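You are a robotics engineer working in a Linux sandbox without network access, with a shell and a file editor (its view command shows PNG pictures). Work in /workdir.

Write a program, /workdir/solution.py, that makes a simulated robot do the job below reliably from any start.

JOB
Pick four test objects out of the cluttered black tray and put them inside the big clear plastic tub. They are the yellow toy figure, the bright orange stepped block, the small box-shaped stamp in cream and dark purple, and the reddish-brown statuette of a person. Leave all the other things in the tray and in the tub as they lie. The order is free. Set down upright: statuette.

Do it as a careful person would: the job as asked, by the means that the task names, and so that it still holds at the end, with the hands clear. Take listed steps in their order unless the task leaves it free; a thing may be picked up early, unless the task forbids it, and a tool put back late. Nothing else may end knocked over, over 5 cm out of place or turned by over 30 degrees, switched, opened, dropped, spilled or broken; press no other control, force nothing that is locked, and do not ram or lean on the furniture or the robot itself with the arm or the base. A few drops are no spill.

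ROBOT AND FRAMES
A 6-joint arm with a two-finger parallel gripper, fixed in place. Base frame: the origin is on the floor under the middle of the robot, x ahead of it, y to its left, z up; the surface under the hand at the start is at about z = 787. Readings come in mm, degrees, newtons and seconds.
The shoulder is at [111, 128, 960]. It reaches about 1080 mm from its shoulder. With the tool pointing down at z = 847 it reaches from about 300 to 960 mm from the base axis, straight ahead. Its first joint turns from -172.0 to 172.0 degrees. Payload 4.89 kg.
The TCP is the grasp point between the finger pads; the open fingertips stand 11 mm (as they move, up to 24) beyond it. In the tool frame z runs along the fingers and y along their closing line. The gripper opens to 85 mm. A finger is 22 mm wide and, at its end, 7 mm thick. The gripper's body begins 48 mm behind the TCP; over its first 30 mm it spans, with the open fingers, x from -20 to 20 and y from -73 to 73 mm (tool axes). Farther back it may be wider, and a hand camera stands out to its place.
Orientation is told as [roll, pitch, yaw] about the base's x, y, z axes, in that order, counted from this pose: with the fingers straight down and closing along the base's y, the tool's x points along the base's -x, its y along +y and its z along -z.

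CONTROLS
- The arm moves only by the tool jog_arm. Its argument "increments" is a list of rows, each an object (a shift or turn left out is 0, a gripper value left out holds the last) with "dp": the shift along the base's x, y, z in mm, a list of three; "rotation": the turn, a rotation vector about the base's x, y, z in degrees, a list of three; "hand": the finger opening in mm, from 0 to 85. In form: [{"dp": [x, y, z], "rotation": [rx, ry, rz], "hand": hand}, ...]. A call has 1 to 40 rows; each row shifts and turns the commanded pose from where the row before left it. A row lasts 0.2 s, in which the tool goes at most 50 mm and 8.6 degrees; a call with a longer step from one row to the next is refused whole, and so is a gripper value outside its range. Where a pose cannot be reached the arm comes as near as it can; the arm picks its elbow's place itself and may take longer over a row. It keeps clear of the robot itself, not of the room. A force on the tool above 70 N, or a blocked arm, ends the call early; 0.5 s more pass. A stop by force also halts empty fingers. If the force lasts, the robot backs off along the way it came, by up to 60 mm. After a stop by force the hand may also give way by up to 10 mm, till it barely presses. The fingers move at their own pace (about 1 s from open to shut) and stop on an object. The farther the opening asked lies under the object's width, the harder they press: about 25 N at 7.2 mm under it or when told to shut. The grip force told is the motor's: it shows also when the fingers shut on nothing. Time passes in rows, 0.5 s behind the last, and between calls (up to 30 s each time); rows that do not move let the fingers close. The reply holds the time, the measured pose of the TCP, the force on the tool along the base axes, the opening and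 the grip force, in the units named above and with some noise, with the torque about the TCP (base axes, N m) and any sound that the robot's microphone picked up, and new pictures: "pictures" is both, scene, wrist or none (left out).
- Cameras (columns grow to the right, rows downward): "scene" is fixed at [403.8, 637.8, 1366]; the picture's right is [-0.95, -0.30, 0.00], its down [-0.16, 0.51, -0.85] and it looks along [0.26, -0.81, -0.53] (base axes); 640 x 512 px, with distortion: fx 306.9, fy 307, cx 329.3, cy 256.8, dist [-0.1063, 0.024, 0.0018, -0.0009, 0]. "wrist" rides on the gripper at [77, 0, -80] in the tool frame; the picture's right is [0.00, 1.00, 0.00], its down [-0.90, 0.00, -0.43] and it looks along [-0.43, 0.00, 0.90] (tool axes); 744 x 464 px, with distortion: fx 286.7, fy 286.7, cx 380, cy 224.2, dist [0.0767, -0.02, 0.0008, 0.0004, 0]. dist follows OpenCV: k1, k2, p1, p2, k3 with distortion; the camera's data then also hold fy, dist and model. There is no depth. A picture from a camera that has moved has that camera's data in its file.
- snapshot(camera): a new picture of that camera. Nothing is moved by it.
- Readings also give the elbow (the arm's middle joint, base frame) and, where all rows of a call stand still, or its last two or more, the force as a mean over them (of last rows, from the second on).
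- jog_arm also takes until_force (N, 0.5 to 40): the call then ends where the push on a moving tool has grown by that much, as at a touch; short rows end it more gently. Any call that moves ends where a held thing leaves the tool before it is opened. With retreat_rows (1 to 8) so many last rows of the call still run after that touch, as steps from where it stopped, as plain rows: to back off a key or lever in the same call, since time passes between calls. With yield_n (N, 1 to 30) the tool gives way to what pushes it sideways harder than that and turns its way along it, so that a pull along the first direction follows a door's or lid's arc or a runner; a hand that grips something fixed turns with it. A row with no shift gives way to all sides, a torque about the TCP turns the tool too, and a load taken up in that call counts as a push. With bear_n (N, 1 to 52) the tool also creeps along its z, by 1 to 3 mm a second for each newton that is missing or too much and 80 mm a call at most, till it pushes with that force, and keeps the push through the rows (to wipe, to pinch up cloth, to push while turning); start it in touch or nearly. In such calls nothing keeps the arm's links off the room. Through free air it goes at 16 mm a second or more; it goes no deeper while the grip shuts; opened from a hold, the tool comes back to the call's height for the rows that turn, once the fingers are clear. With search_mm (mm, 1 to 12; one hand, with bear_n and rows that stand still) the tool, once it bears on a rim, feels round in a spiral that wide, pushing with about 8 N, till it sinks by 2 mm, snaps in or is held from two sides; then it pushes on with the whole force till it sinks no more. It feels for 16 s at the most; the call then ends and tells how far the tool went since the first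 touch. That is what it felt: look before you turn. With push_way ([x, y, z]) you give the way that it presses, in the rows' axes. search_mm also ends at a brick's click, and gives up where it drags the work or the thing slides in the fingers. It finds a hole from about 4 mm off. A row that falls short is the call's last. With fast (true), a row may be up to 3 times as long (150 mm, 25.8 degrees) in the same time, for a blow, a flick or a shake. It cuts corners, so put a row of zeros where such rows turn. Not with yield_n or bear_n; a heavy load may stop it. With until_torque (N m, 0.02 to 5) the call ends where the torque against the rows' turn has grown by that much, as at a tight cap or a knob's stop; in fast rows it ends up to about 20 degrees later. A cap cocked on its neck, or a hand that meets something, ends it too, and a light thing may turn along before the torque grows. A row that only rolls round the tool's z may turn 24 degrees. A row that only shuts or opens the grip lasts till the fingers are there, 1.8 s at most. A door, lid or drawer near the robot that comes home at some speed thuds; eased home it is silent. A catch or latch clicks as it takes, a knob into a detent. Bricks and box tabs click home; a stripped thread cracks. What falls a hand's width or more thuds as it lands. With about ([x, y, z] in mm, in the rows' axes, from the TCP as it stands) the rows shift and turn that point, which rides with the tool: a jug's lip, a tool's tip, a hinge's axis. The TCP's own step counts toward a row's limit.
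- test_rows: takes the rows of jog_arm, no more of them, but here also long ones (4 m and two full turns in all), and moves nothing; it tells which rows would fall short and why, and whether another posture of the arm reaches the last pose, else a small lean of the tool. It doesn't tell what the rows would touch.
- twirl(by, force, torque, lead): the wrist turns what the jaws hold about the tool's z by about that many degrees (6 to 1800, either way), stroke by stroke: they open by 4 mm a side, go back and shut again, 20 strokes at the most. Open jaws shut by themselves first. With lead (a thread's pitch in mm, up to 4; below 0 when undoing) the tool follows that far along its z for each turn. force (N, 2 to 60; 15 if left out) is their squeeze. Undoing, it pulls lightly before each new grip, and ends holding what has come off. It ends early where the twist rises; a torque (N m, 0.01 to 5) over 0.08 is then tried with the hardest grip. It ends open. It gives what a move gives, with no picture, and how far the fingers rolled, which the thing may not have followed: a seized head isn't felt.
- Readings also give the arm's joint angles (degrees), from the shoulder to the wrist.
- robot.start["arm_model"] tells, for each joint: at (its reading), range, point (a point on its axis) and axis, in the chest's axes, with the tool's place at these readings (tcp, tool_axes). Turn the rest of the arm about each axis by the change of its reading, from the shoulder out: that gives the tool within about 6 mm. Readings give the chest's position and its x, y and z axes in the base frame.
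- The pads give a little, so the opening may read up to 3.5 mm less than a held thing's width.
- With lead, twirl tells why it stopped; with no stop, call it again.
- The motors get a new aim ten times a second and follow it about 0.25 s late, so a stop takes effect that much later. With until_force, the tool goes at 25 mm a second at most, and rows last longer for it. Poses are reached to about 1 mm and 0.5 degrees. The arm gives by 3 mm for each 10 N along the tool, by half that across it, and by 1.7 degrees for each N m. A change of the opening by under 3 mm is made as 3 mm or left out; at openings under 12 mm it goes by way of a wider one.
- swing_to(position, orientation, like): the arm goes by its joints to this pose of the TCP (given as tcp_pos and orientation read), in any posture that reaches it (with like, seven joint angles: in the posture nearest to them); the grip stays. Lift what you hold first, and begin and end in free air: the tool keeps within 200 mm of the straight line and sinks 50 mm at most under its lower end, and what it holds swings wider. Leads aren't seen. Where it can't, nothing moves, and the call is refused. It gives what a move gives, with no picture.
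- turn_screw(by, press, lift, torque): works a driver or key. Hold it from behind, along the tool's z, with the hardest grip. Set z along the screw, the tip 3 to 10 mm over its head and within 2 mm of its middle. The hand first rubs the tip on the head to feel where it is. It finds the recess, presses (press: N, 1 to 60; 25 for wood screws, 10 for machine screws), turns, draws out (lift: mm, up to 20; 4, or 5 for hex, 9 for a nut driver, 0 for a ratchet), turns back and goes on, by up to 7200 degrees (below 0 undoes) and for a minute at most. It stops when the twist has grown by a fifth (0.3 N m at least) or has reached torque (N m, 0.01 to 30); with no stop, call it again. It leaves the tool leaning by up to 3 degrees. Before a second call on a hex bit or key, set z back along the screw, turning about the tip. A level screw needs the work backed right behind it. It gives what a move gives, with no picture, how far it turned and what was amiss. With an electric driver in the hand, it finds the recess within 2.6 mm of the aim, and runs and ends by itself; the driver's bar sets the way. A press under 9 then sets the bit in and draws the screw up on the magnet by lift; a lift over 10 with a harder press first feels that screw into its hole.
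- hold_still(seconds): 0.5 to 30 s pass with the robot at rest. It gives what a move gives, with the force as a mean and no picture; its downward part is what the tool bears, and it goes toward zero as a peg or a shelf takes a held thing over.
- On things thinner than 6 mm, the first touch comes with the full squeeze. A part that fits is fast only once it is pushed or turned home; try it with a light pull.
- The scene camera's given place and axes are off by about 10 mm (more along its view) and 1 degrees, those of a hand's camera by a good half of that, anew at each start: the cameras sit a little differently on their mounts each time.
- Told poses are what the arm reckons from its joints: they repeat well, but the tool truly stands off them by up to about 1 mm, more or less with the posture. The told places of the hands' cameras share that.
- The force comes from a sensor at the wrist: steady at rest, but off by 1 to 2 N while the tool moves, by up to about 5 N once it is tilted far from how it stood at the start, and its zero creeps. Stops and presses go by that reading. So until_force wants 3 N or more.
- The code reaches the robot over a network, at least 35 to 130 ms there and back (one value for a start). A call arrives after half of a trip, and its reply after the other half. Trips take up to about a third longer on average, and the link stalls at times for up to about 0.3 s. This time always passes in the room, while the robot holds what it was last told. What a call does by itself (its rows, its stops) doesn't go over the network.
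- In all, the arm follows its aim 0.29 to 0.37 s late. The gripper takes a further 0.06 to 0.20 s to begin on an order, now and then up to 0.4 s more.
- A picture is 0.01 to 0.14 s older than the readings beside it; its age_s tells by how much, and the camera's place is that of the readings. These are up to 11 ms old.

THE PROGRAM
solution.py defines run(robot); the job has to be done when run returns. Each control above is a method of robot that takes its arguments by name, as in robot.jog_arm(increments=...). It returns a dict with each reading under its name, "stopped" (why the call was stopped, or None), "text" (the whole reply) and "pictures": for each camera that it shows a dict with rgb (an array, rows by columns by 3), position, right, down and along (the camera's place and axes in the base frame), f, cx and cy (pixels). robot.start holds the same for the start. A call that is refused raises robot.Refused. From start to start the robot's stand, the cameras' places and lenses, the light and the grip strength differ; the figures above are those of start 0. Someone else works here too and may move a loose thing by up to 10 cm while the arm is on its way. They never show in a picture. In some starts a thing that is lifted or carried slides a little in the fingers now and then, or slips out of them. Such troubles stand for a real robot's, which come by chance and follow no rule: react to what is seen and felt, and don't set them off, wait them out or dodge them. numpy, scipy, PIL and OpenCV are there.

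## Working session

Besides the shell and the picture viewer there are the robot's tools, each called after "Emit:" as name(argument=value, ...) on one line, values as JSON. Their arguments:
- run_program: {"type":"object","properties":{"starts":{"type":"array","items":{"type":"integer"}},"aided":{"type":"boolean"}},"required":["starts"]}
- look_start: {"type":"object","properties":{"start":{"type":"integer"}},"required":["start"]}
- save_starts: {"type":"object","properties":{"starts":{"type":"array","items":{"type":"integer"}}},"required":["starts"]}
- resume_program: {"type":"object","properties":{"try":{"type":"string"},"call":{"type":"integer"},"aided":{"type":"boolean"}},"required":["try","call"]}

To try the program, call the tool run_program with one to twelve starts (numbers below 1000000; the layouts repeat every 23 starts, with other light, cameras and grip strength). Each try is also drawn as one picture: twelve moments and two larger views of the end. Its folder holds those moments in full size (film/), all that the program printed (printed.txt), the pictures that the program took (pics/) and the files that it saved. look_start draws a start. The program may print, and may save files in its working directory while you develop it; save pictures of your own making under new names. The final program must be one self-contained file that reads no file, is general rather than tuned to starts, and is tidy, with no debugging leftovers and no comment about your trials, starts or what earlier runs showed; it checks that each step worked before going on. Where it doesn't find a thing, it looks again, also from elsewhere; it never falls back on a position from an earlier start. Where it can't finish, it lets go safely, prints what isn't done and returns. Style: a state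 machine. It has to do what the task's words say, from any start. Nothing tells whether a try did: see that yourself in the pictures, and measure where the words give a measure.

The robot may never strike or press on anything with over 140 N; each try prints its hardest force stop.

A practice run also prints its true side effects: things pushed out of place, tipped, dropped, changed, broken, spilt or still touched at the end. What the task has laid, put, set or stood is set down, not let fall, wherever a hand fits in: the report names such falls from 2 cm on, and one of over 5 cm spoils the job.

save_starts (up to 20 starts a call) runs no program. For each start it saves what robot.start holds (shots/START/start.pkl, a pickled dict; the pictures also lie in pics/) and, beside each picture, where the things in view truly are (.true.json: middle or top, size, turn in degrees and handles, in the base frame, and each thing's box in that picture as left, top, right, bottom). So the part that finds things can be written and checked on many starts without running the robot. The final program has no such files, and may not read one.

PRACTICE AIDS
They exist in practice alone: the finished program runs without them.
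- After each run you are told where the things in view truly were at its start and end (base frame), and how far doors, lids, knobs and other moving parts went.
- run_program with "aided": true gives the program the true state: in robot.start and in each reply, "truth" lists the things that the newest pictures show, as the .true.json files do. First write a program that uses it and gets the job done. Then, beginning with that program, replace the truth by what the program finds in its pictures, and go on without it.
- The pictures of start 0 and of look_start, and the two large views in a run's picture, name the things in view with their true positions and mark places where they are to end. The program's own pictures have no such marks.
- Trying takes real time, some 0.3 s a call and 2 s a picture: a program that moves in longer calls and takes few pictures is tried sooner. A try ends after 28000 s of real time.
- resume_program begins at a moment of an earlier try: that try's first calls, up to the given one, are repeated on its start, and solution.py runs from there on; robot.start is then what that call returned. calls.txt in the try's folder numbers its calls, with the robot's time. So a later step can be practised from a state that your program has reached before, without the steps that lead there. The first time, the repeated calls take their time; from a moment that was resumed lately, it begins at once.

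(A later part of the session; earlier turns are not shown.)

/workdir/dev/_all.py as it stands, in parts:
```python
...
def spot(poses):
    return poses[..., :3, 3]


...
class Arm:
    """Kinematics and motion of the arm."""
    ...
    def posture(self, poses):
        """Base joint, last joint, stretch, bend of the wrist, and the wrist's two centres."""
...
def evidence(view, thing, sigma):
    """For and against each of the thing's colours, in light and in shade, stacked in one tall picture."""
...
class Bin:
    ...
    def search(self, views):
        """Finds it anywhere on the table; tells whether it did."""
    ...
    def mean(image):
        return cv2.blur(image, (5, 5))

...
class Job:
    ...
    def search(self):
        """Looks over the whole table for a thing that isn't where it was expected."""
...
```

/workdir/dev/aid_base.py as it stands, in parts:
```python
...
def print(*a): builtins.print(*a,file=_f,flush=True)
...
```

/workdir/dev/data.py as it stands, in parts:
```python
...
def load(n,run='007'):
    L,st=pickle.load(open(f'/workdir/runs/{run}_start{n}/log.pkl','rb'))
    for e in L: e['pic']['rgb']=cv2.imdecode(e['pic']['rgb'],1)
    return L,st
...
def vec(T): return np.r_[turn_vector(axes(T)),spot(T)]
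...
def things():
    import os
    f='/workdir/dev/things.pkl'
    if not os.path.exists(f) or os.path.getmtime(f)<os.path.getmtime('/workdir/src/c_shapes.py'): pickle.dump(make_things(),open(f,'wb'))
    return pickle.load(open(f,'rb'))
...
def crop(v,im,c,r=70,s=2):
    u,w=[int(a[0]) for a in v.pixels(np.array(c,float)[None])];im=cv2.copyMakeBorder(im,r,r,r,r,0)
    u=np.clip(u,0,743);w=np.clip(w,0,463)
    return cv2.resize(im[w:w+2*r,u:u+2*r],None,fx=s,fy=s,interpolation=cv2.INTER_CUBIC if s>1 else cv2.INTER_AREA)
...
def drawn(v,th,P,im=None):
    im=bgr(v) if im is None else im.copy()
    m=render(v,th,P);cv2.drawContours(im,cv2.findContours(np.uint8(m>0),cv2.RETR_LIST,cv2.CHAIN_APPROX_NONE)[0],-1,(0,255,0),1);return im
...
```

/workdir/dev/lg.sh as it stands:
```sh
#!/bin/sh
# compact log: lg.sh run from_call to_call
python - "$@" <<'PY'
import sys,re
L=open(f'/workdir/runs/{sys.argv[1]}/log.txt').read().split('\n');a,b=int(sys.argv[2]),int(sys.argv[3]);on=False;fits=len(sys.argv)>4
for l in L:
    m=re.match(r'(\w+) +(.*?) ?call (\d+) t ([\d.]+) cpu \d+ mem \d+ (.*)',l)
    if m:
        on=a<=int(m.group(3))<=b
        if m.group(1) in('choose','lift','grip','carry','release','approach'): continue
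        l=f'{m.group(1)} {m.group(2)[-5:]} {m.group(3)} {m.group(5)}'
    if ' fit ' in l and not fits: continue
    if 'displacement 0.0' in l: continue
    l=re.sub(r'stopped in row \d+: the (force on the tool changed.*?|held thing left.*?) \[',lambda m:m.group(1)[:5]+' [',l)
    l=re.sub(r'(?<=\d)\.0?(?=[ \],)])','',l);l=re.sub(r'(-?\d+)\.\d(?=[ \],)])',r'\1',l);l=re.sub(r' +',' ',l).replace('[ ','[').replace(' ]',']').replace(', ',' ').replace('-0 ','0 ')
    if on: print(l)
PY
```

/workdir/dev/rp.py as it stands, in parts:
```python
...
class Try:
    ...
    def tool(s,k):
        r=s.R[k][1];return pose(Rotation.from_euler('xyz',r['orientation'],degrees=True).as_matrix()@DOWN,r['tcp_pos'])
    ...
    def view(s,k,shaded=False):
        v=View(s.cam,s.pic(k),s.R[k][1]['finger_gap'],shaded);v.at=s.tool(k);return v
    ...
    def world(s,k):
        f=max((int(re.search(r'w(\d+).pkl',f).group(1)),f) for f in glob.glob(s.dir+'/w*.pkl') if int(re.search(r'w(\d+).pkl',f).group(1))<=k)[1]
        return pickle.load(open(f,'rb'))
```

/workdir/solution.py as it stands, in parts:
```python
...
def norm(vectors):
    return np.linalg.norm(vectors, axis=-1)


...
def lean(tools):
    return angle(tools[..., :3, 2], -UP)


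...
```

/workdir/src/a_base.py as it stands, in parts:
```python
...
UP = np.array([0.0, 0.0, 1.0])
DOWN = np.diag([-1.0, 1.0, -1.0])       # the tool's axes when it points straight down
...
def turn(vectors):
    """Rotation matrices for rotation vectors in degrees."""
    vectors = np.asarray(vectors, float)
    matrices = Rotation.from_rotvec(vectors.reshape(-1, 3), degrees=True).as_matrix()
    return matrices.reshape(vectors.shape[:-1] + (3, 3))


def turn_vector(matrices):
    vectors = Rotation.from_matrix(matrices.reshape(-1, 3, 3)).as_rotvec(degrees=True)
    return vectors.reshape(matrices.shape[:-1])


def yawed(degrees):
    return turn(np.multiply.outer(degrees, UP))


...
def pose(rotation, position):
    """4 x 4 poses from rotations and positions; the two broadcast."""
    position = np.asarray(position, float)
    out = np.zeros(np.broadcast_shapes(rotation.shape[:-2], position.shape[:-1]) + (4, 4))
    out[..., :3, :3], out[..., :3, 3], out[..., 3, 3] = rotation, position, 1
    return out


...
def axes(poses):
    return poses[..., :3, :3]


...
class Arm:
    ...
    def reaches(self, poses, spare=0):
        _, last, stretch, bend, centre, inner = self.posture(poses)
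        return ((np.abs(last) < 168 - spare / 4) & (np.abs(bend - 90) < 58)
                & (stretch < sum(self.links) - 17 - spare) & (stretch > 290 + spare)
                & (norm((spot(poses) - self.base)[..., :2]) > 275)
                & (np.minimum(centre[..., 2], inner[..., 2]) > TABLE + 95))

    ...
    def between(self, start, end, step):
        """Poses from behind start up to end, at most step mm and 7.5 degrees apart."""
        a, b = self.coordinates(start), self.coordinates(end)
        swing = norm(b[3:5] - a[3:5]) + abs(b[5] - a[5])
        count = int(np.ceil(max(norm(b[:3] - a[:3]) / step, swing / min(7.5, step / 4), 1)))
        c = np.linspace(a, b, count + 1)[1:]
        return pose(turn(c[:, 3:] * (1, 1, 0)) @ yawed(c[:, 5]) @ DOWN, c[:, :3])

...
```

View /workdir/runs/012_start26/film.png

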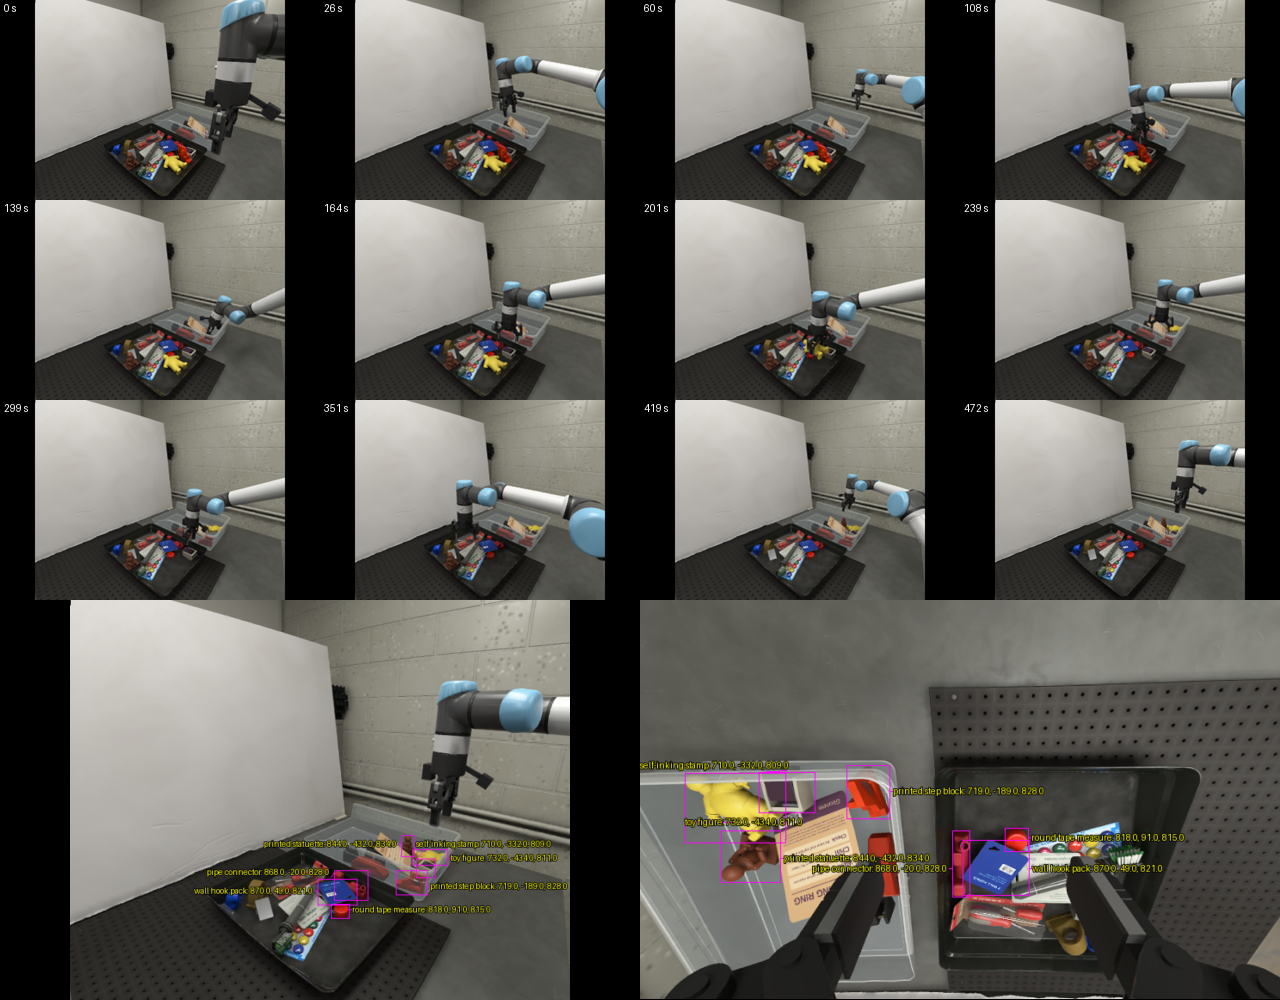

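```bash
cd /workdir/dev && ./lg.sh 011_start11 56 106; echo; ./lg.sh 011_start12 57 170 | grep -v "located True \(ple\|tat\|ped\)"
```

```text
inspect igure 56 [683 -251 966 0 0 80] gap 85.1
 located True oy figure [715 133 824 0 0 -2] true ([718 135 824] -93 0)
 located True ple stamp [691 1 821 0 0 -0] true ([691 4 821] 89 92)
plan igure 60 [696 106 967 0 0 -160] gap 85.1
 grasp 4 [692 135 828 -1 -15 -3] hold [-24 0 4 0 165 0] w 72 o 85 berth -13 [894 -430 815 0 -15 1] room [19] [3]
aim igure 66 [692 134 933 -1 -15 -3] gap 71.9
 grasp 4 [692 134 933 -1 -15 -3] hold [-21 1 8 0 165 -0] w 72 o 85 berth -13 [893 -431 819 1 -14 7] room [17] [3]
 held [713 131 925 0 -1 -3] true ([716 134 926] -93 1)
 stop 68 PRACTICE DROP [517 -211 974] [1 0 -0] gap 0.0
aim igure 68 [517 -211 975 0 -15 1] gap 0.0
 grasp 4 [692 134 933 -1 -15 -3] hold [-21 1 8 0 165 -0] w 72 o 85 berth -13 [893 -431 819 1 -14 7] room [17] [3]
 held [539 -211 966 0 0 1] true ([310 -153 808] 7 0)
recover igure 69 [517 -211 975 0 -15 1] gap 0.0
inspect igure 70 [517 -211 1015 0 -15 1] gap 0.0
 located True oy figure [309 -154 808 0 0 97] true ([310 -153 808] 7 0)
inspect igure 74 [575 -263 967 0 0 100] gap 85.1
 located True oy figure [308 -155 808 0 0 96] true ([310 -153 808] 7 0)
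plan igure 78 [300 -229 966 0 0 50] gap 85.1
 grasp 5 [311 -178 809 30 4 -83] hold [-23 0 1 173 0 46] w 72 o 85 berth -4 [696 -417 812 -18 24 37] room [7] [17]
aim igure 91 [312 -179 858 30 3 -83] gap 73.7
 grasp 5 [312 -179 858 30 3 -83] hold [-24 0 1 173 0 46] w 72 o 85 berth -4 [696 -416 813 -18 24 38] room [8] [16]
 held [308 -155 856 0 0 96] true ([310 -152 857] 7 0)
 stop 92 held [366 -219 859] [0 0 -0] gap 33.2
aim igure 92 [366 -220 860 23 7 -65] gap 33.2
 grasp 5 [312 -179 858 30 3 -83] hold [-24 0 1 173 0 46] w 72 o 85 berth -4 [696 -416 813 -18 24 38] room [8] [16]
 held [355 -198 855 -8 1 113] true ([363 -187 808] -16 0)
recover igure 93 [366 -220 860 23 7 -65] gap 0.0
inspect igure 94 [365 -219 900 23 6 -65] gap 0.0
 located True oy figure [360 -189 808 0 0 74] true ([363 -187 808] -16 0)
plan igure 98 [383 -273 966 0 0 70] gap 85.1
 grasp 3 [354 -211 809 29 -8 -106] hold [-23 0 1 173 0 46] w 72 o 85 berth -6 [696 -417 812 -18 24 37] room [7] [17]
 displacement inf purity -0.76 ([341 -90 808] -9 0)
inspect igure 101 [346 -238 857 29 -9 -106] gap 85.1
 located True oy figure [339 -92 808 0 0 80] true ([341 -90 808] -9 0)
inspect igure 106 [403 -249 967 0 0 100] gap 85.1
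 located True oy figure [340 -92 808 0 0 80] true ([341 -90 808] -9 0)

inspect igure 57 [684 -507 967 0 0 80] gap 85.0
 located True oy figure [717 86 824 0 0 -2] true ([718 85 824] -93 0)
plan igure 61 [697 57 966 0 0 -160] gap 85.0
 grasp 4 [693 88 828 -1 -15 -3] hold [-24 0 4 0 165 0] w 72 o 85 berth -30 [834 -484 815 -3 -15 -11] room [1] [-3]
aim igure 67 [694 88 932 -1 -15 -3] gap 73.3
 grasp 4 [694 88 932 -1 -15 -3] hold [-24 0 4 -1 166 0] w 72 o 85 berth -30 [834 -485 816 -2 -14 -10] room [1] [-3]
 held [717 87 927 0 -1 -4] true ([719 86 927] -94 0)
 stop 69 PRACTICE DROP [712 -456 949] [0 0 0] gap 0.0
aim igure 69 [712 -456 949 -2 -14 -9] gap 0.0
 grasp 4 [694 88 932 -1 -15 -3] hold [-24 0 4 -1 166 0] w 72 o 85 berth -30 [834 -485 816 -2 -14 -10] room [1] [-3]
 held [735 -459 944 0 0 -10] true ([688 -384 824] -67 12)
recover igure 70 [712 -456 949 -2 -14 -9] gap 0.0
inspect igure 71 [712 -456 990 -2 -14 -9] gap 0.0
 located True oy figure [688 -383 823 2 -13 23] true ([688 -384 824] -67 12)
inspect igure 75 [718 -549 967 0 0 -210] gap 85.0
 located True oy figure [688 -383 823 2 -13 23] true ([688 -384 824] -67 12)
plan igure 80 [657 -416 967 0 0 -180] gap 85.0
 grasp -76 [670 -391 833 -13 29 23] hold [-16 0 13 0 -135 -0] w 69 o 85 berth -112 [852 -481 825 2 -45 -177] room [1] [-3]
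aim igure 97 [671 -391 1001 -13 29 23] gap 68.2
 grasp -76 [671 -391 1001 -13 29 23] hold [-16 0 14 0 -134 0] w 69 o 85 berth -109 [858 -476 825 6 -45 -172] room [7] [-3]
 held [688 -383 990 2 -13 23] true ([688 -383 991] -68 12)
aim igure 99 [858 -476 928 6 -45 -172] gap 66.7
 grasp -76 [858 -476 928 6 -45 -172] hold [-16 0 14 0 -134 0] w 69 o 85 berth -107 [858 -476 825 6 -45 -172] room [7] [-3]
 held [841 -478 913 0 0 -172] true ([844 -478 912] 97 4)
set_down igure 99 [858 -476 928 6 -45 -172] gap 66.7
aim igure 103 [858 -475 903 6 -45 -173] gap 66.7
 grasp -76 [858 -475 904 6 -45 -173] hold [-16 0 14 0 -134 0] w 69 o 85 berth -115 [850 -491 825 -9 -44 -191] room [1] [-3]
 held [841 -477 889 0 0 -172] true ([844 -477 887] 97 4)
set_down igure 104 [858 -475 904 6 -45 -173] gap 66.7
 stop 107 stopped in row 16: the arm was blocked (forearm on something outside); [857 -491 884] [0 -1 1] gap 66.7
aim igure 111 [857 -491 925 -9 -45 -191] gap 66.7
 grasp -76 [857 -491 925 -9 -45 -191] hold [-16 0 14 0 -134 0] w 69 o 85 berth -85 [497 -492 822 0 -45 -180] room [36] [56]
 held [841 -488 911 -1 1 168] true ([844 -489 909] 79 3)
aim igure 113 [496 -492 966 0 -45 -180] gap 64.4
 grasp -76 [496 -492 966 0 -45 -180] hold [-10 0 16 1 -131 -2] w 65 o 85 berth -84 [496 -492 825 -2 -49 -179] room [31] [56]
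 held [484 -491 949 5 -3 179] true ([484 -494 947] 92 8)
set_down igure 115 [496 -492 966 0 -45 -180] gap 64.4
 stop 118 force [497 -491 828] [0 -1 1] gap 64.0
inspect igure 122 [463 -491 859 -1 -49 -179] gap 76.0
 located True oy figure [487 -494 808 0 0 -179] true ([487 -495 808] 90 0)
plan igure 127 [505 -553 966 0 0 80] gap 84.6
 grasp -6 [426 -494 816 0 -15 -180] hold [61 0 8 0 -165 -0] w 30 o 50 berth -20 [869 -482 819 0 -15 -181] room [11] [7]
aim igure 134 [426 -495 981 0 -15 -180] gap 31.6
 grasp -6 [426 -495 981 0 -15 -180] hold [61 0 9 0 -165 -0] w 30 o 50 berth -19 [871 -481 820 1 -15 -174] room [15] [9]
 held [487 -494 971 0 0 -179] true ([487 -495 971] 90 0)
 stop 135 held [562 -539 985] [0 0 0] gap 0.0
aim igure 135 [562 -539 986 0 -15 -178] gap 0.0
 grasp -6 [426 -495 981 0 -15 -180] hold [61 0 9 0 -165 -0] w 30 o 50 berth -19 [871 -481 820 1 -15 -174] room [15] [9]
 held [623 -536 976 0 0 -177] true ([579 -679 808] 165 165)
recover igure 136 [562 -539 985 0 -15 -178] gap 0.0
inspect igure 137 [562 -539 1026 0 -15 -178] gap 0.0
 located True oy figure [579 -678 812 5 -8 75] true ([579 -679 808] 165 165)
inspect igure 141 [673 -587 967 0 0 100] gap 85.0
 located True oy figure [579 -679 808 0 0 74] true ([579 -679 808] 165 165)
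plan igure 145 [465 -755 966 0 0 -229] gap 85.0
 grasp 2 [574 -702 808 -14 4 75] hold [-23 0 0 0 -165 -0] w 72 o 85 berth -24 [842 -476 811 6 -14 -156] room [5] [-1]
aim igure 159 [574 -703 895 -14 4 75] gap 74.5
 grasp 2 [574 -703 895 -14 4 75] hold [-24 -1 0 -3 -150 -1] w 72 o 85 berth -38 [851 -471 811 11 -27 -157] room [5] [-3]
 held [578 -680 901 9 -12 76] true ([580 -679 895] 166 165)
aim igure 162 [852 -470 959 11 -27 -157] gap 72.9
 grasp 2 [852 -470 959 11 -27 -157] hold [-19 -1 -1 -2 -150 -2] w 72 o 85 berth -42 [850 -472 810 10 -27 -157] room [5] [-3]
 held [834 -479 959 0 0 -154] true ([833 -478 952] -66 178)
set_down igure 162 [852 -470 959 11 -27 -157] gap 72.9
 stop 165 force [850 -471 817] [0 -1 0] gap 72.9
verify igure 169 [829 -479 856 10 -27 -157] gap 83.1
 located True oy figure [836 -477 811 -36 176 -0] true ([835 -479 811] -66 173)
```

```bash
cd /workdir/dev && ./lg.sh 011_start10 54 140 | grep -v "located True \(oy\|tat\|ped\)" | head -40; echo; ./lg.sh 011_start12 174 260 | grep -v "located True \(oy\|tat\|ped\)" | head -30; ls ../runs/011_start12; cat ../runs/011_start12/printed.txt; python - <<'E'
from rp import *
T=Try('011_start12');arm=Arm(types.SimpleNamespace(start=T.R[0][1]))
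print(arm.base,arm.side,arm.links,arm.wrist,arm.length,arm.posture(T.tool(107)),T.R[107][1]['text'][:600],vec(T.w['bins'][0]))
E
```

```text
inspect stamp 58 [695 -533 967 0 0 80] gap 85.1
 located True ple stamp [693 -45 821 0 0 0] true ([691 -46 821] 89 92)
plan stamp 62 [683 -69 969 0 0 -160] gap 85.1
 grasp 6 [700 -46 848 0 0 0] hold [7 0 26 0 180 0] w 60 o 70 berth -1 [776 -492 835 0 0 -102] room [10] [11]
aim stamp 68 [700 -45 965 0 0 0] gap 59.9
 grasp 6 [700 -45 965 0 0 0] hold [7 0 25 0 179 -0] w 60 o 70 berth -2 [772 -495 834 0 1 -105] room [9] [11]
 held [692 -44 939 0 0 0] true ([691 -45 938] 90 92)
 THUD
 stop 70 PRACTICE DROP [693 -476 960] [0 0 0] gap 0.0
aim stamp 70 [693 -477 960 -1 1 -98] gap 0.0
 grasp 6 [700 -45 965 0 0 0] hold [7 0 25 0 179 -0] w 60 o 70 berth -2 [772 -495 834 0 1 -105] room [9] [11]
 held [694 -469 934 0 0 -98] true ([643 -376 808] 4 92)
recover stamp 71 [693 -477 960 -1 1 -98] gap 0.0
inspect stamp 72 [693 -477 1000 -1 1 -98] gap 0.0
 located True ple stamp [643 -376 808 0 0 -87] true ([643 -376 808] 4 92)
inspect stamp 76 [745 -523 966 0 0 100] gap 85.1
 located True ple stamp [643 -377 808 0 0 -86] true ([643 -376 808] 4 92)
plan stamp 80 [641 -454 967 0 0 50] gap 85.1
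put_off stamp 87 [797 -253 1001 2 5 -20] gap 85.1
inspect stamp 87 [797 -253 1001 2 5 -20] gap 85.1
 located True ple stamp [643 -377 808 0 0 -87] true ([643 -376 808] 4 92)
plan stamp 91 [665 -448 967 0 0 80] gap 85.1
put_off stamp 98 [796 -253 1001 2 5 -20] gap 85.1
inspect uette 98 [796 -253 1001 2 5 -20] gap 85.1
 located True statuette [883 245 846 0 0 0] true ([883 244 846] -90 0)
plan uette 102 [872 211 979 0 0 -150] gap 85.1
 grasp 32 [890 247 868 0 0 91] hold [6 1 21 127 -127 0] w 30 o 50 berth 24 [778 -481 855 0 0 -95] room [9] [11]
aim uette 108 [889 246 971 0 0 91] gap 30.4
 grasp 32 [889 246 971 0 0 91] hold [6 0 20 -128 124 -0] w 30 o 50 berth 24 [780 -482 853 0 1 -109] room [11] [11]
 held [882 246 951 0 1 -1] true ([882 244 951] -90 2)
 stop 110 PRACTICE DROP [730 -171 1020] [0 1 -0] gap 0.0
aim uette 110 [730 -172 1021 0 1 -28] gap 0.0
 grasp 32 [889 246 971 0 0 91] hold [6 0 20 -128 124 -0] w 30 o 50 berth 24 [780 -482 853 0 1 -109] room [11] [11]
 held [733 -165 1000 0 2 -119] true ([743 -41 846] 168 88)
recover uette 111 [730 -172 1021 0 1 -28] gap 0.0
inspect uette 112 [731 -172 1061 0 1 -28] gap 0.0
 located True statuette [740 -37 854 -75 47 40] true ([743 -41 846] 168 88)
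inspect uette 116 [785 -214 966 0 0 100] gap 85.1
 located True statuette [740 -38 854 -70 48 46] true ([743 -41 846] 168 88)
plan uette 120 [713 -75 1000 0 0 -180] gap 85.1

inspect stamp 174 [772 -586 966 -9 -12 -210] gap 83.1
 located True ple stamp [692 -45 821 0 0 -0] true ([691 -46 821] 89 92)
plan stamp 179 [689 -77 965 0 0 -160] gap 83.1
 grasp 6 [700 -46 848 0 0 -180] hold [7 0 26 180 0 0] w 60 o 70 berth 1 [664 -400 835 0 0 -193] room [6] [15]
aim stamp 185 [700 -46 968 0 0 -180] gap 60.1
 grasp 6 [700 -46 968 0 0 -180] hold [7 0 28 178 1 4] w 60 o 70 berth 0 [664 -398 836 -2 -2 -189] room [6] [11]
 held [691 -45 940 1 2 -1] true ([691 -46 941] 89 92)
 THUD
 stop 187 PRACTICE DROP [597 -280 1001] [0 0 0] gap 0.0
aim stamp 187 [598 -281 1002 -1 -2 -186] gap 0.0
 grasp 6 [700 -46 968 0 0 -180] hold [7 0 28 178 1 4] w 60 o 70 berth 0 [664 -398 836 -2 -2 -189] room [6] [11]
 held [589 -279 973 0 0 -7] true ([723 -240 808] 84 92)
recover stamp 188 [598 -281 1002 -1 -2 -186] gap 0.0
inspect stamp 189 [597 -281 1042 -1 -2 -186] gap 0.0
 located True ple stamp [722 -238 808 0 0 173] true ([723 -240 808] 84 92)
inspect stamp 193 [639 -331 966 0 0 100] gap 85.0
 located True ple stamp [721 -238 808 0 0 172] true ([723 -240 808] 84 92)
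plan stamp 197 [690 -267 966 0 0 -180] gap 85.0
put_off stamp 204 [667 -216 989 -3 -9 -191] gap 85.0
inspect stamp 204 [667 -216 989 -3 -9 -191] gap 85.0
 located True ple stamp [721 -238 808 0 0 173] true ([723 -240 808] 84 92)
plan stamp 208 [723 -300 966 0 0 80] gap 85.0
put_off stamp 215 [667 -217 989 -3 -9 -190] gap 85.0
inspect uette 215 [667 -217 989 -3 -9 -190] gap 85.0
 located True statuette [883 245 846 0 0 -0] true ([883 244 846] -90 0)
plan uette 220 [872 215 971 0 0 -160] gap 85.0
 grasp 32 [890 252 869 15 0 -90] hold [6 6 22 -119 -119 -15] w 30 o 50 berth 16 [642 -407 856 0 15 -0] room [-1] [17]
aim uette 226 [891 252 974 15 0 -90] gap 30.0
 grasp 32 [891 252 974 15 0 -90] hold [6 7 22 -120 -119 -17] w 30 o 50 berth 16 [641 -407 856 1 15 -1] room [-1] [15]
 held [884 244 951 0 1 0] true ([884 244 952] -90 2)
calls.txt
film
film.png
log.txt
pics
printed.txt
replies.pkl
solution.py
w127.pkl
w152.pkl
w17.pkl
w179.pkl
w204.pkl
w215.pkl
w220.pkl
w238.pkl
w257.pkl
w276.pkl
w299.pkl
w310.pkl
w38.pkl
w61.pkl
w91.pkl
Not done: the cream and purple stamp fell into the tub and could not be taken again.
surv insp DROP reco insp set_ veri insp DROP reco insp insp set_ set_ set_ insp reco insp insp set_ veri insp DROP reco insp insp put_ insp put_ insp DROP reco insp insp set_ insp set_ insp set_ veri insp put_ insp put_ give revi fini
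[ 60.   0. 960.] 134.04925000000003 [np.float64(424.9916788129239), np.float64(391.9333024846033)] 100.02074999999999 242.13764000000003 (np.float64(-46.07381419279448), np.float64(153.82384382938702), np.float64(687.268741984896), np.float64(65.7366072611521), array([ 685.46, -456.12, 1051.77]), array([ 536.43, -494.63,  986.34])) clock: 454.2
tcp_pos: [857.3, -491.1, 884.8]
orientation: [0.8, 46.4, 169.6]
contact_force: [0.5, -1.1, 1.5]
moment: [0.18, 0.3, 0.11]
finger_gap: 66.7
grip_force: 38.5
joint angles: [-46.1, 56.6, 0.0, 65.5, 162.9, 65.7, 153.8]
elbow: [311.0, -251.1, 1194.0]
joints allow a turn about the tool's z of: [20.0, -320.0]
the forearm leant on something, up to 80 N
chest position: [0.1, 0.0, 960.0]
chest axes: [[1.0, -0.0001, 0.0], [0.0001, 1.0, 0.0], [0.0, 0.0, 1.0]]
hardest press of base, trunk or arm so far: 79 N
stops so far: 1
stopped in row 16: the arm was blocked (forearm on something outside); [   0.      0.      0.04  890.79 -370.87  787.  ]
```

```bash
cd /workdir/dev && cat > t.py <<'E'
from rp import *
T=Try('011_start7');th=things()[2];P=T.world(178)['poses'][2]
v=T.view(180,True);w=T.view(170)
e=evidence(v,th,1.5).reshape(-1,2,466,744).mean(1)[:,1:-1]
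cv2.imwrite('t.png',np.hstack([drawn(v,th,P),np.uint8(e.transpose(1,2,0)/8+125),cv2.resize(crop(w,drawn(w,th,P),spot(P),80,2),(464,464))])[:,100:])
E
python t.py
```

```text
(no output)
```

View /workdir/dev/t.png

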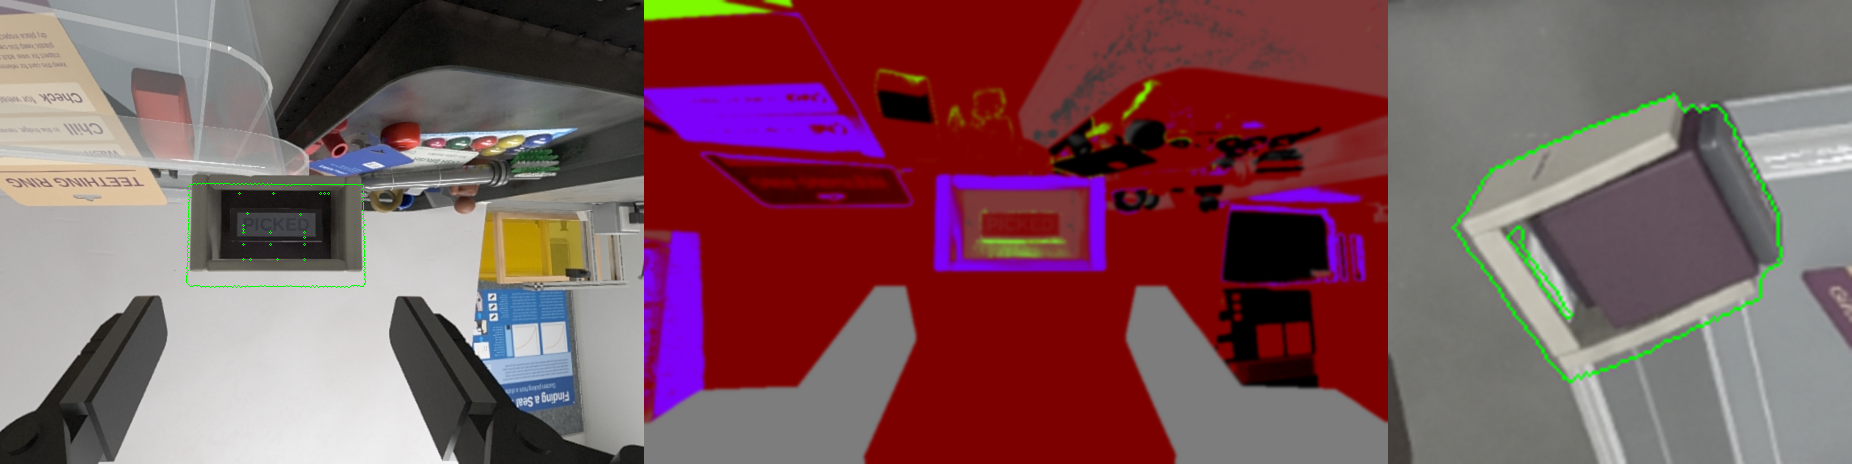

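```bash
cd /workdir && cp solution.py dev/fallback_v1.py && cat src/a_base.py > solution.py && cat >> solution.py <<'E'

def run(robot):
    import pickle
    arm = Arm(robot); rng = np.random.default_rng(0); out = []
    for i in range(420):
        r, a, z = rng.uniform(170, 420), rng.uniform(-75, 40), rng.uniform(800, 1050)
        l = rng.uniform(0, 65) * (rng.random() < .7); d = rng.uniform(0, 2 * np.pi)
        p = arm.base * (1, 1, 0) + yawed(a) @ [r, 0, 0] + z * UP
        goal = pose(turn([l * np.cos(d), l * np.sin(d), 0]) @ yawed(a + rng.uniform(-170, 170)) @ DOWN, p)
        mid = pose(axes(goal), p + yawed(a) @ [520 - r, 0, 100])
        if not arm.reaches(mid): continue
        path = [arm.at] + list(arm.between(arm.at, mid, 120)); path += list(arm.between(mid, goal, 60))
        rows = [{'dp': (spot(b) - spot(a_)).tolist(), 'rotation': turn_vector(axes(b) @ axes(a_).T).tolist()} for a_, b in zip(path, path[1:])]
        if len(rows) > 40: continue
        try: t = robot.test_rows(increments=rows)
        except Exception as e: t = dict(text='REF ' + str(e))
        out.append((np.array(path), t['text']))
    pickle.dump((out, robot.start), open('reach.pkl', 'wb'))
    print(len(out), out[0][1], out[1][1], out[2][1])
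E
```

```text
(no output)
```

Emit:
run_program(starts=[2], aided=true)

```text
start 2: the program ran to its end; ended at 31 s after 371 calls; force stops 0; side effects: none; picture: runs/013_start2/film.png
truly, at the start (base frame, mm): toy figure middle [718.0, 136.0, 824.0], turned -93.0 degrees; printed step block middle [697.0, 55.0, 840.0], turned -94.0 degrees; self-inking stamp middle [691.0, 4.0, 821.0], turned 89.0 degrees; printed statuette middle [883.0, 294.0, 846.0], turned -90.0 degrees
truly, at the end (base frame, mm): toy figure middle [718.0, 136.0, 824.0], turned -93.0 degrees; printed step block middle [697.0, 55.0, 840.0], turned -94.0 degrees; self-inking stamp middle [691.0, 4.0, 821.0], turned 89.0 degrees; printed statuette middle [883.0, 294.0, 846.0], turned -90.0 degrees
371 every row is in reach every row is in reach every row is in reach
```

```bash
cd /workdir && cp dev/fallback_v1.py solution.py && cd dev && cat > t.py <<'E'
from rp import *
import collections
out,st=pickle.load(open('../runs/013_start2/reach.pkl','rb'));arm=Arm(types.SimpleNamespace(start=st))
bad=[(p,t) for p,t in out if not t.startswith('every')];print(len(bad),len(out))
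for p,t in bad[:3]: print(len(p)-1,t[:500])
def feat(g):
    f,l,s,b,c,i=arm.posture(g);return np.r_[norm((spot(g)-arm.base)[:2]),g[2,3],lean(g),s,b,norm((c-arm.base)[:2]),c[2],i[2],l]
np.set_printoptions(precision=0)
G=np.array([feat(p[-1]) for p,t in out if t.startswith('every')]);print('r z lean stretch bend rc zc zi last')
print(np.percentile(G,[0,2,5,10,50],axis=0))
for p,t in sorted(bad,key=lambda a:-feat(a[0][-1])[3])[:28]: print(feat(p[-1]),t[:110].replace('\n',' '))
E
python t.py
```

```text
55 371
38 would fall short: row 38 (row 38: the arm would meet the robot's body; short by 8.0 mm and 0.0 degrees; no clear posture reaches the last pose from here; it does with the tool turned by [-8.0, 10.0, 8.0] degrees about the base axes)
24 would fall short: row 24 (row 24: the arm would meet the robot's body; short by 48.0 mm and 0.0 degrees; no clear posture reaches the last pose from here; it does with the tool turned by [1.0, 8.0, -13.0] degrees about the base axes)
11 would fall short: row 11 (row 11: the arm would meet the robot's body; short by 13.0 mm and 0.0 degrees; no clear posture reaches the last pose from here; it does with the tool turned by [-14.0, 6.0, 0.0] degrees about the base axes)
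r z lean stretch bend rc zc zi last
[[ 171.  801.    0.  148.   43.  166.  910.  962. -174.]
 [ 180.  810.    0.  172.   55.  192.  987. 1029. -165.]
 [ 191.  820.    0.  192.   62.  209. 1012. 1051. -149.]
 [ 212.  836.    0.  215.   73.  236. 1041. 1065. -131.]
 [ 310.  944.   13.  313.   90.  330. 1161. 1175.   -6.]]
[ 278. 1048.   36.  396.   71.  326. 1244. 1296.  -31.] would fall short: row 21 (row 21: the arm would meet the robot's body; short by 13.0 mm and 0.0 degrees; no cl
[ 400.  891.   59.  330.   45.  401. 1015. 1084.    3.] would fall short: row 29 (row 29: the arm would meet the robot's body; short by 16.0 mm and 0.0 degrees; no cl
[ 226. 1032.   27.  292.   64.  117. 1247. 1235. -137.] would fall short: row 12 (row 12: the arm would meet the robot's body; short by 18.0 mm and 0.0 degrees; no cl
[ 193. 1001.   55.  288.   76.  225. 1141. 1221.  -24.] would fall short: row 28, 29, 30 (row 28: the arm would meet the robot's body; short by 20.0 mm and 0.0 degree
[ 201.  962.   40.  280.   76.  247. 1147. 1209.  120.] would fall short: row 38 (row 38: the arm would meet the robot's body; short by 8.0 mm and 0.0 degrees; no cle
[ 264.  854.   31.  272.   80.  341. 1061. 1111.  106.] would fall short: row 39 (row 39: the arm would meet the robot's body; short by 53.0 mm and 0.0 degrees; no cl
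[ 205.  979.   11.  266.   80.  183. 1216. 1224.  -80.] would fall short: row 11 (row 11: the arm would meet the robot's body; short by 13.0 mm and 0.0 degrees; no cl
[ 252.  850.   33.  262.   79.  332. 1052. 1105. -178.] would fall short: row 32 (row 32: joint 6 at its end (1 is at the shoulder); short by 20.0 mm and 1.0 degrees;
[ 380.  834.   43.  262.   53.  362. 1012. 1052.   90.] would fall short: row 36 (row 36: the arm would meet the robot's body; short by 12.0 mm and 0.0 degrees; no cl
[ 272.  972.   40.  250.   58.  209. 1158. 1200.    6.] would fall short: row 18 (row 18: the arm would meet the robot's body; short by 12.0 mm and 0.0 degrees; no cl
[ 280. 1015.   40.  233.  125.  248. 1199. 1163.  -94.] would fall short: row 26, 27, 28 (row 26: the arm would meet the robot's body; short by 13.0 mm and 0.0 degree
[ 188.  905.   26.  233.   84.  242. 1123. 1165.  -66.] would fall short: row 14 (row 14: the arm would meet the robot's body; short by 17.0 mm and 0.0 degrees; no cl
[ 178.  941.    5.  224.   85.  163. 1182. 1184.   89.] would fall short: row 22 (row 22: the arm would meet the robot's body; short by 42.0 mm and 0.0 degrees; no cl
[ 259.  926.   41.  217.   60.  117. 1109. 1157.    7.] would fall short: row 29 (row 29: the arm would meet the robot's body; short by 58.0 mm and 0.0 degrees; no cl
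[ 228. 1038.   41.  216.   72.  103. 1220. 1159.   92.] would fall short: row 39 (row 39: the arm can't take that pose from this posture; short by 39.0 mm and 0.0 deg
[ 220.  949.   56.  208.   84.  142. 1085. 1168. -145.] would fall short: row 12, 13, 14 (row 12: the arm would meet the robot's body; short by 4.0 mm and 0.0 degrees
[ 172.  896.    7.  187.   96.  199. 1136. 1141.  -74.] would fall short: row 15 (row 15: the arm would meet the robot's body; short by 22.0 mm and 0.0 degrees; no cl
[ 174.  840.   23.  180.   89.  242. 1063. 1102.   37.] would fall short: row 31 (row 31: the arm would meet the robot's body; short by 6.0 mm and 0.0 degrees; no cle
[ 190.  898.    8.  175.   96.  193. 1138. 1131.   89.] would fall short: row 25 (row 25: the arm would meet the robot's body; short by 7.0 mm and 0.0 degrees; no cle
[ 175. 1047.   55.  172.  114.   71. 1185. 1107.   58.] would fall short: row 19, 20, 21 (row 19: the arm can't take that pose from this posture; short by 10.0 mm and
[ 275. 1006.   50.  169.   52.  103. 1162. 1104.  -93.] would fall short: row 20, 21 (row 20: the arm would meet the robot's body; short by 14.0 mm and 0.0 degrees; n
[ 185.  973.   37.  168.   88.  105. 1165. 1105.   97.] would fall short: row 29 (row 29: the arm would meet the robot's body; short by 49.0 mm and 0.0 degrees; no cl
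[ 341.  803.   53.  165.  131.  264.  949.  888. -125.] would fall short: row 27 (row 27: the arm would meet the robot's body; short by 5.0 mm and 0.0 degrees; no cle
[ 216.  895.    8.  165.   87.  185. 1134. 1122.   -1.] would fall short: row 17 (row 17: the arm would meet the robot's body; short by 26.0 mm and 0.0 degrees; no cl
[ 202.  870.    0.  160.   90.  202. 1112. 1112.  -36.] would fall short: row 10 (row 10: the arm would meet the robot's body; short by 6.0 mm and 0.0 degrees; no cle
[ 298.  861.   54.  159.   50.  236. 1004. 1068.  -11.] would fall short: row 26 (row 26: the arm would meet the robot's body; short by 8.0 mm and 0.0 degrees; no cle
[ 190.  869.    0.  155.   90.  190. 1111. 1111.   -8.] would fall short: row 11 (row 11: the arm would meet the robot's body; short by 37.0 mm and 0.0 degrees; no cl
[ 336.  841.   45.  149.   48.  256. 1013. 1044. -154.] would fall short: row 23 (row 23: the arm would meet the robot's body; short by 3.0 mm and 0.0 degrees; no cle
```

```bash
cd /workdir/dev && cat > t.py <<'E'
from rp import *
out,st=pickle.load(open('../runs/013_start2/reach.pkl','rb'));arm=Arm(types.SimpleNamespace(start=st))
X=[];Y=[]
for p,t in out:
    if t.startswith('every'): X+=list(p[-3:]);Y+=[1]*3
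    else: k=int(re.search(r'row (\d+)',t).group(1));X.append(p[k]);Y.append(0)
X=np.array(X);Y=np.array(Y);f,l,s,b,c,i=arm.posture(X);r=norm((spot(X)-arm.base)[:,:2]);L=lean(X);rc=norm((c-arm.base)[:,:2])
base=(np.abs(l)<168)&(np.abs(b-90)<58)&(np.minimum(c[:,2],i[:,2])>882)
for a0,a1,r0,r1 in ((290,0,275,0),(175,2.2,215,1.2),(170,2.5,220,1.5),(170,3,220,2),(170,2,220,2)):
    ok=base&(s>a0+a1*L)&(r>r0+r1*L);print(a0,a1,r0,r1,'accepted',ok[Y==1].mean().round(2),'false',ok[Y==0].sum(),(Y==0).sum())
E
python t.py
```

```text
290 0 275 0 accepted 0.7 false 4 55
175 2.2 215 1.2 accepted 0.86 false 5 55
170 2.5 220 1.5 accepted 0.84 false 4 55
170 3 220 2 accepted 0.79 false 1 55
170 2 220 2 accepted 0.81 false 3 55
```

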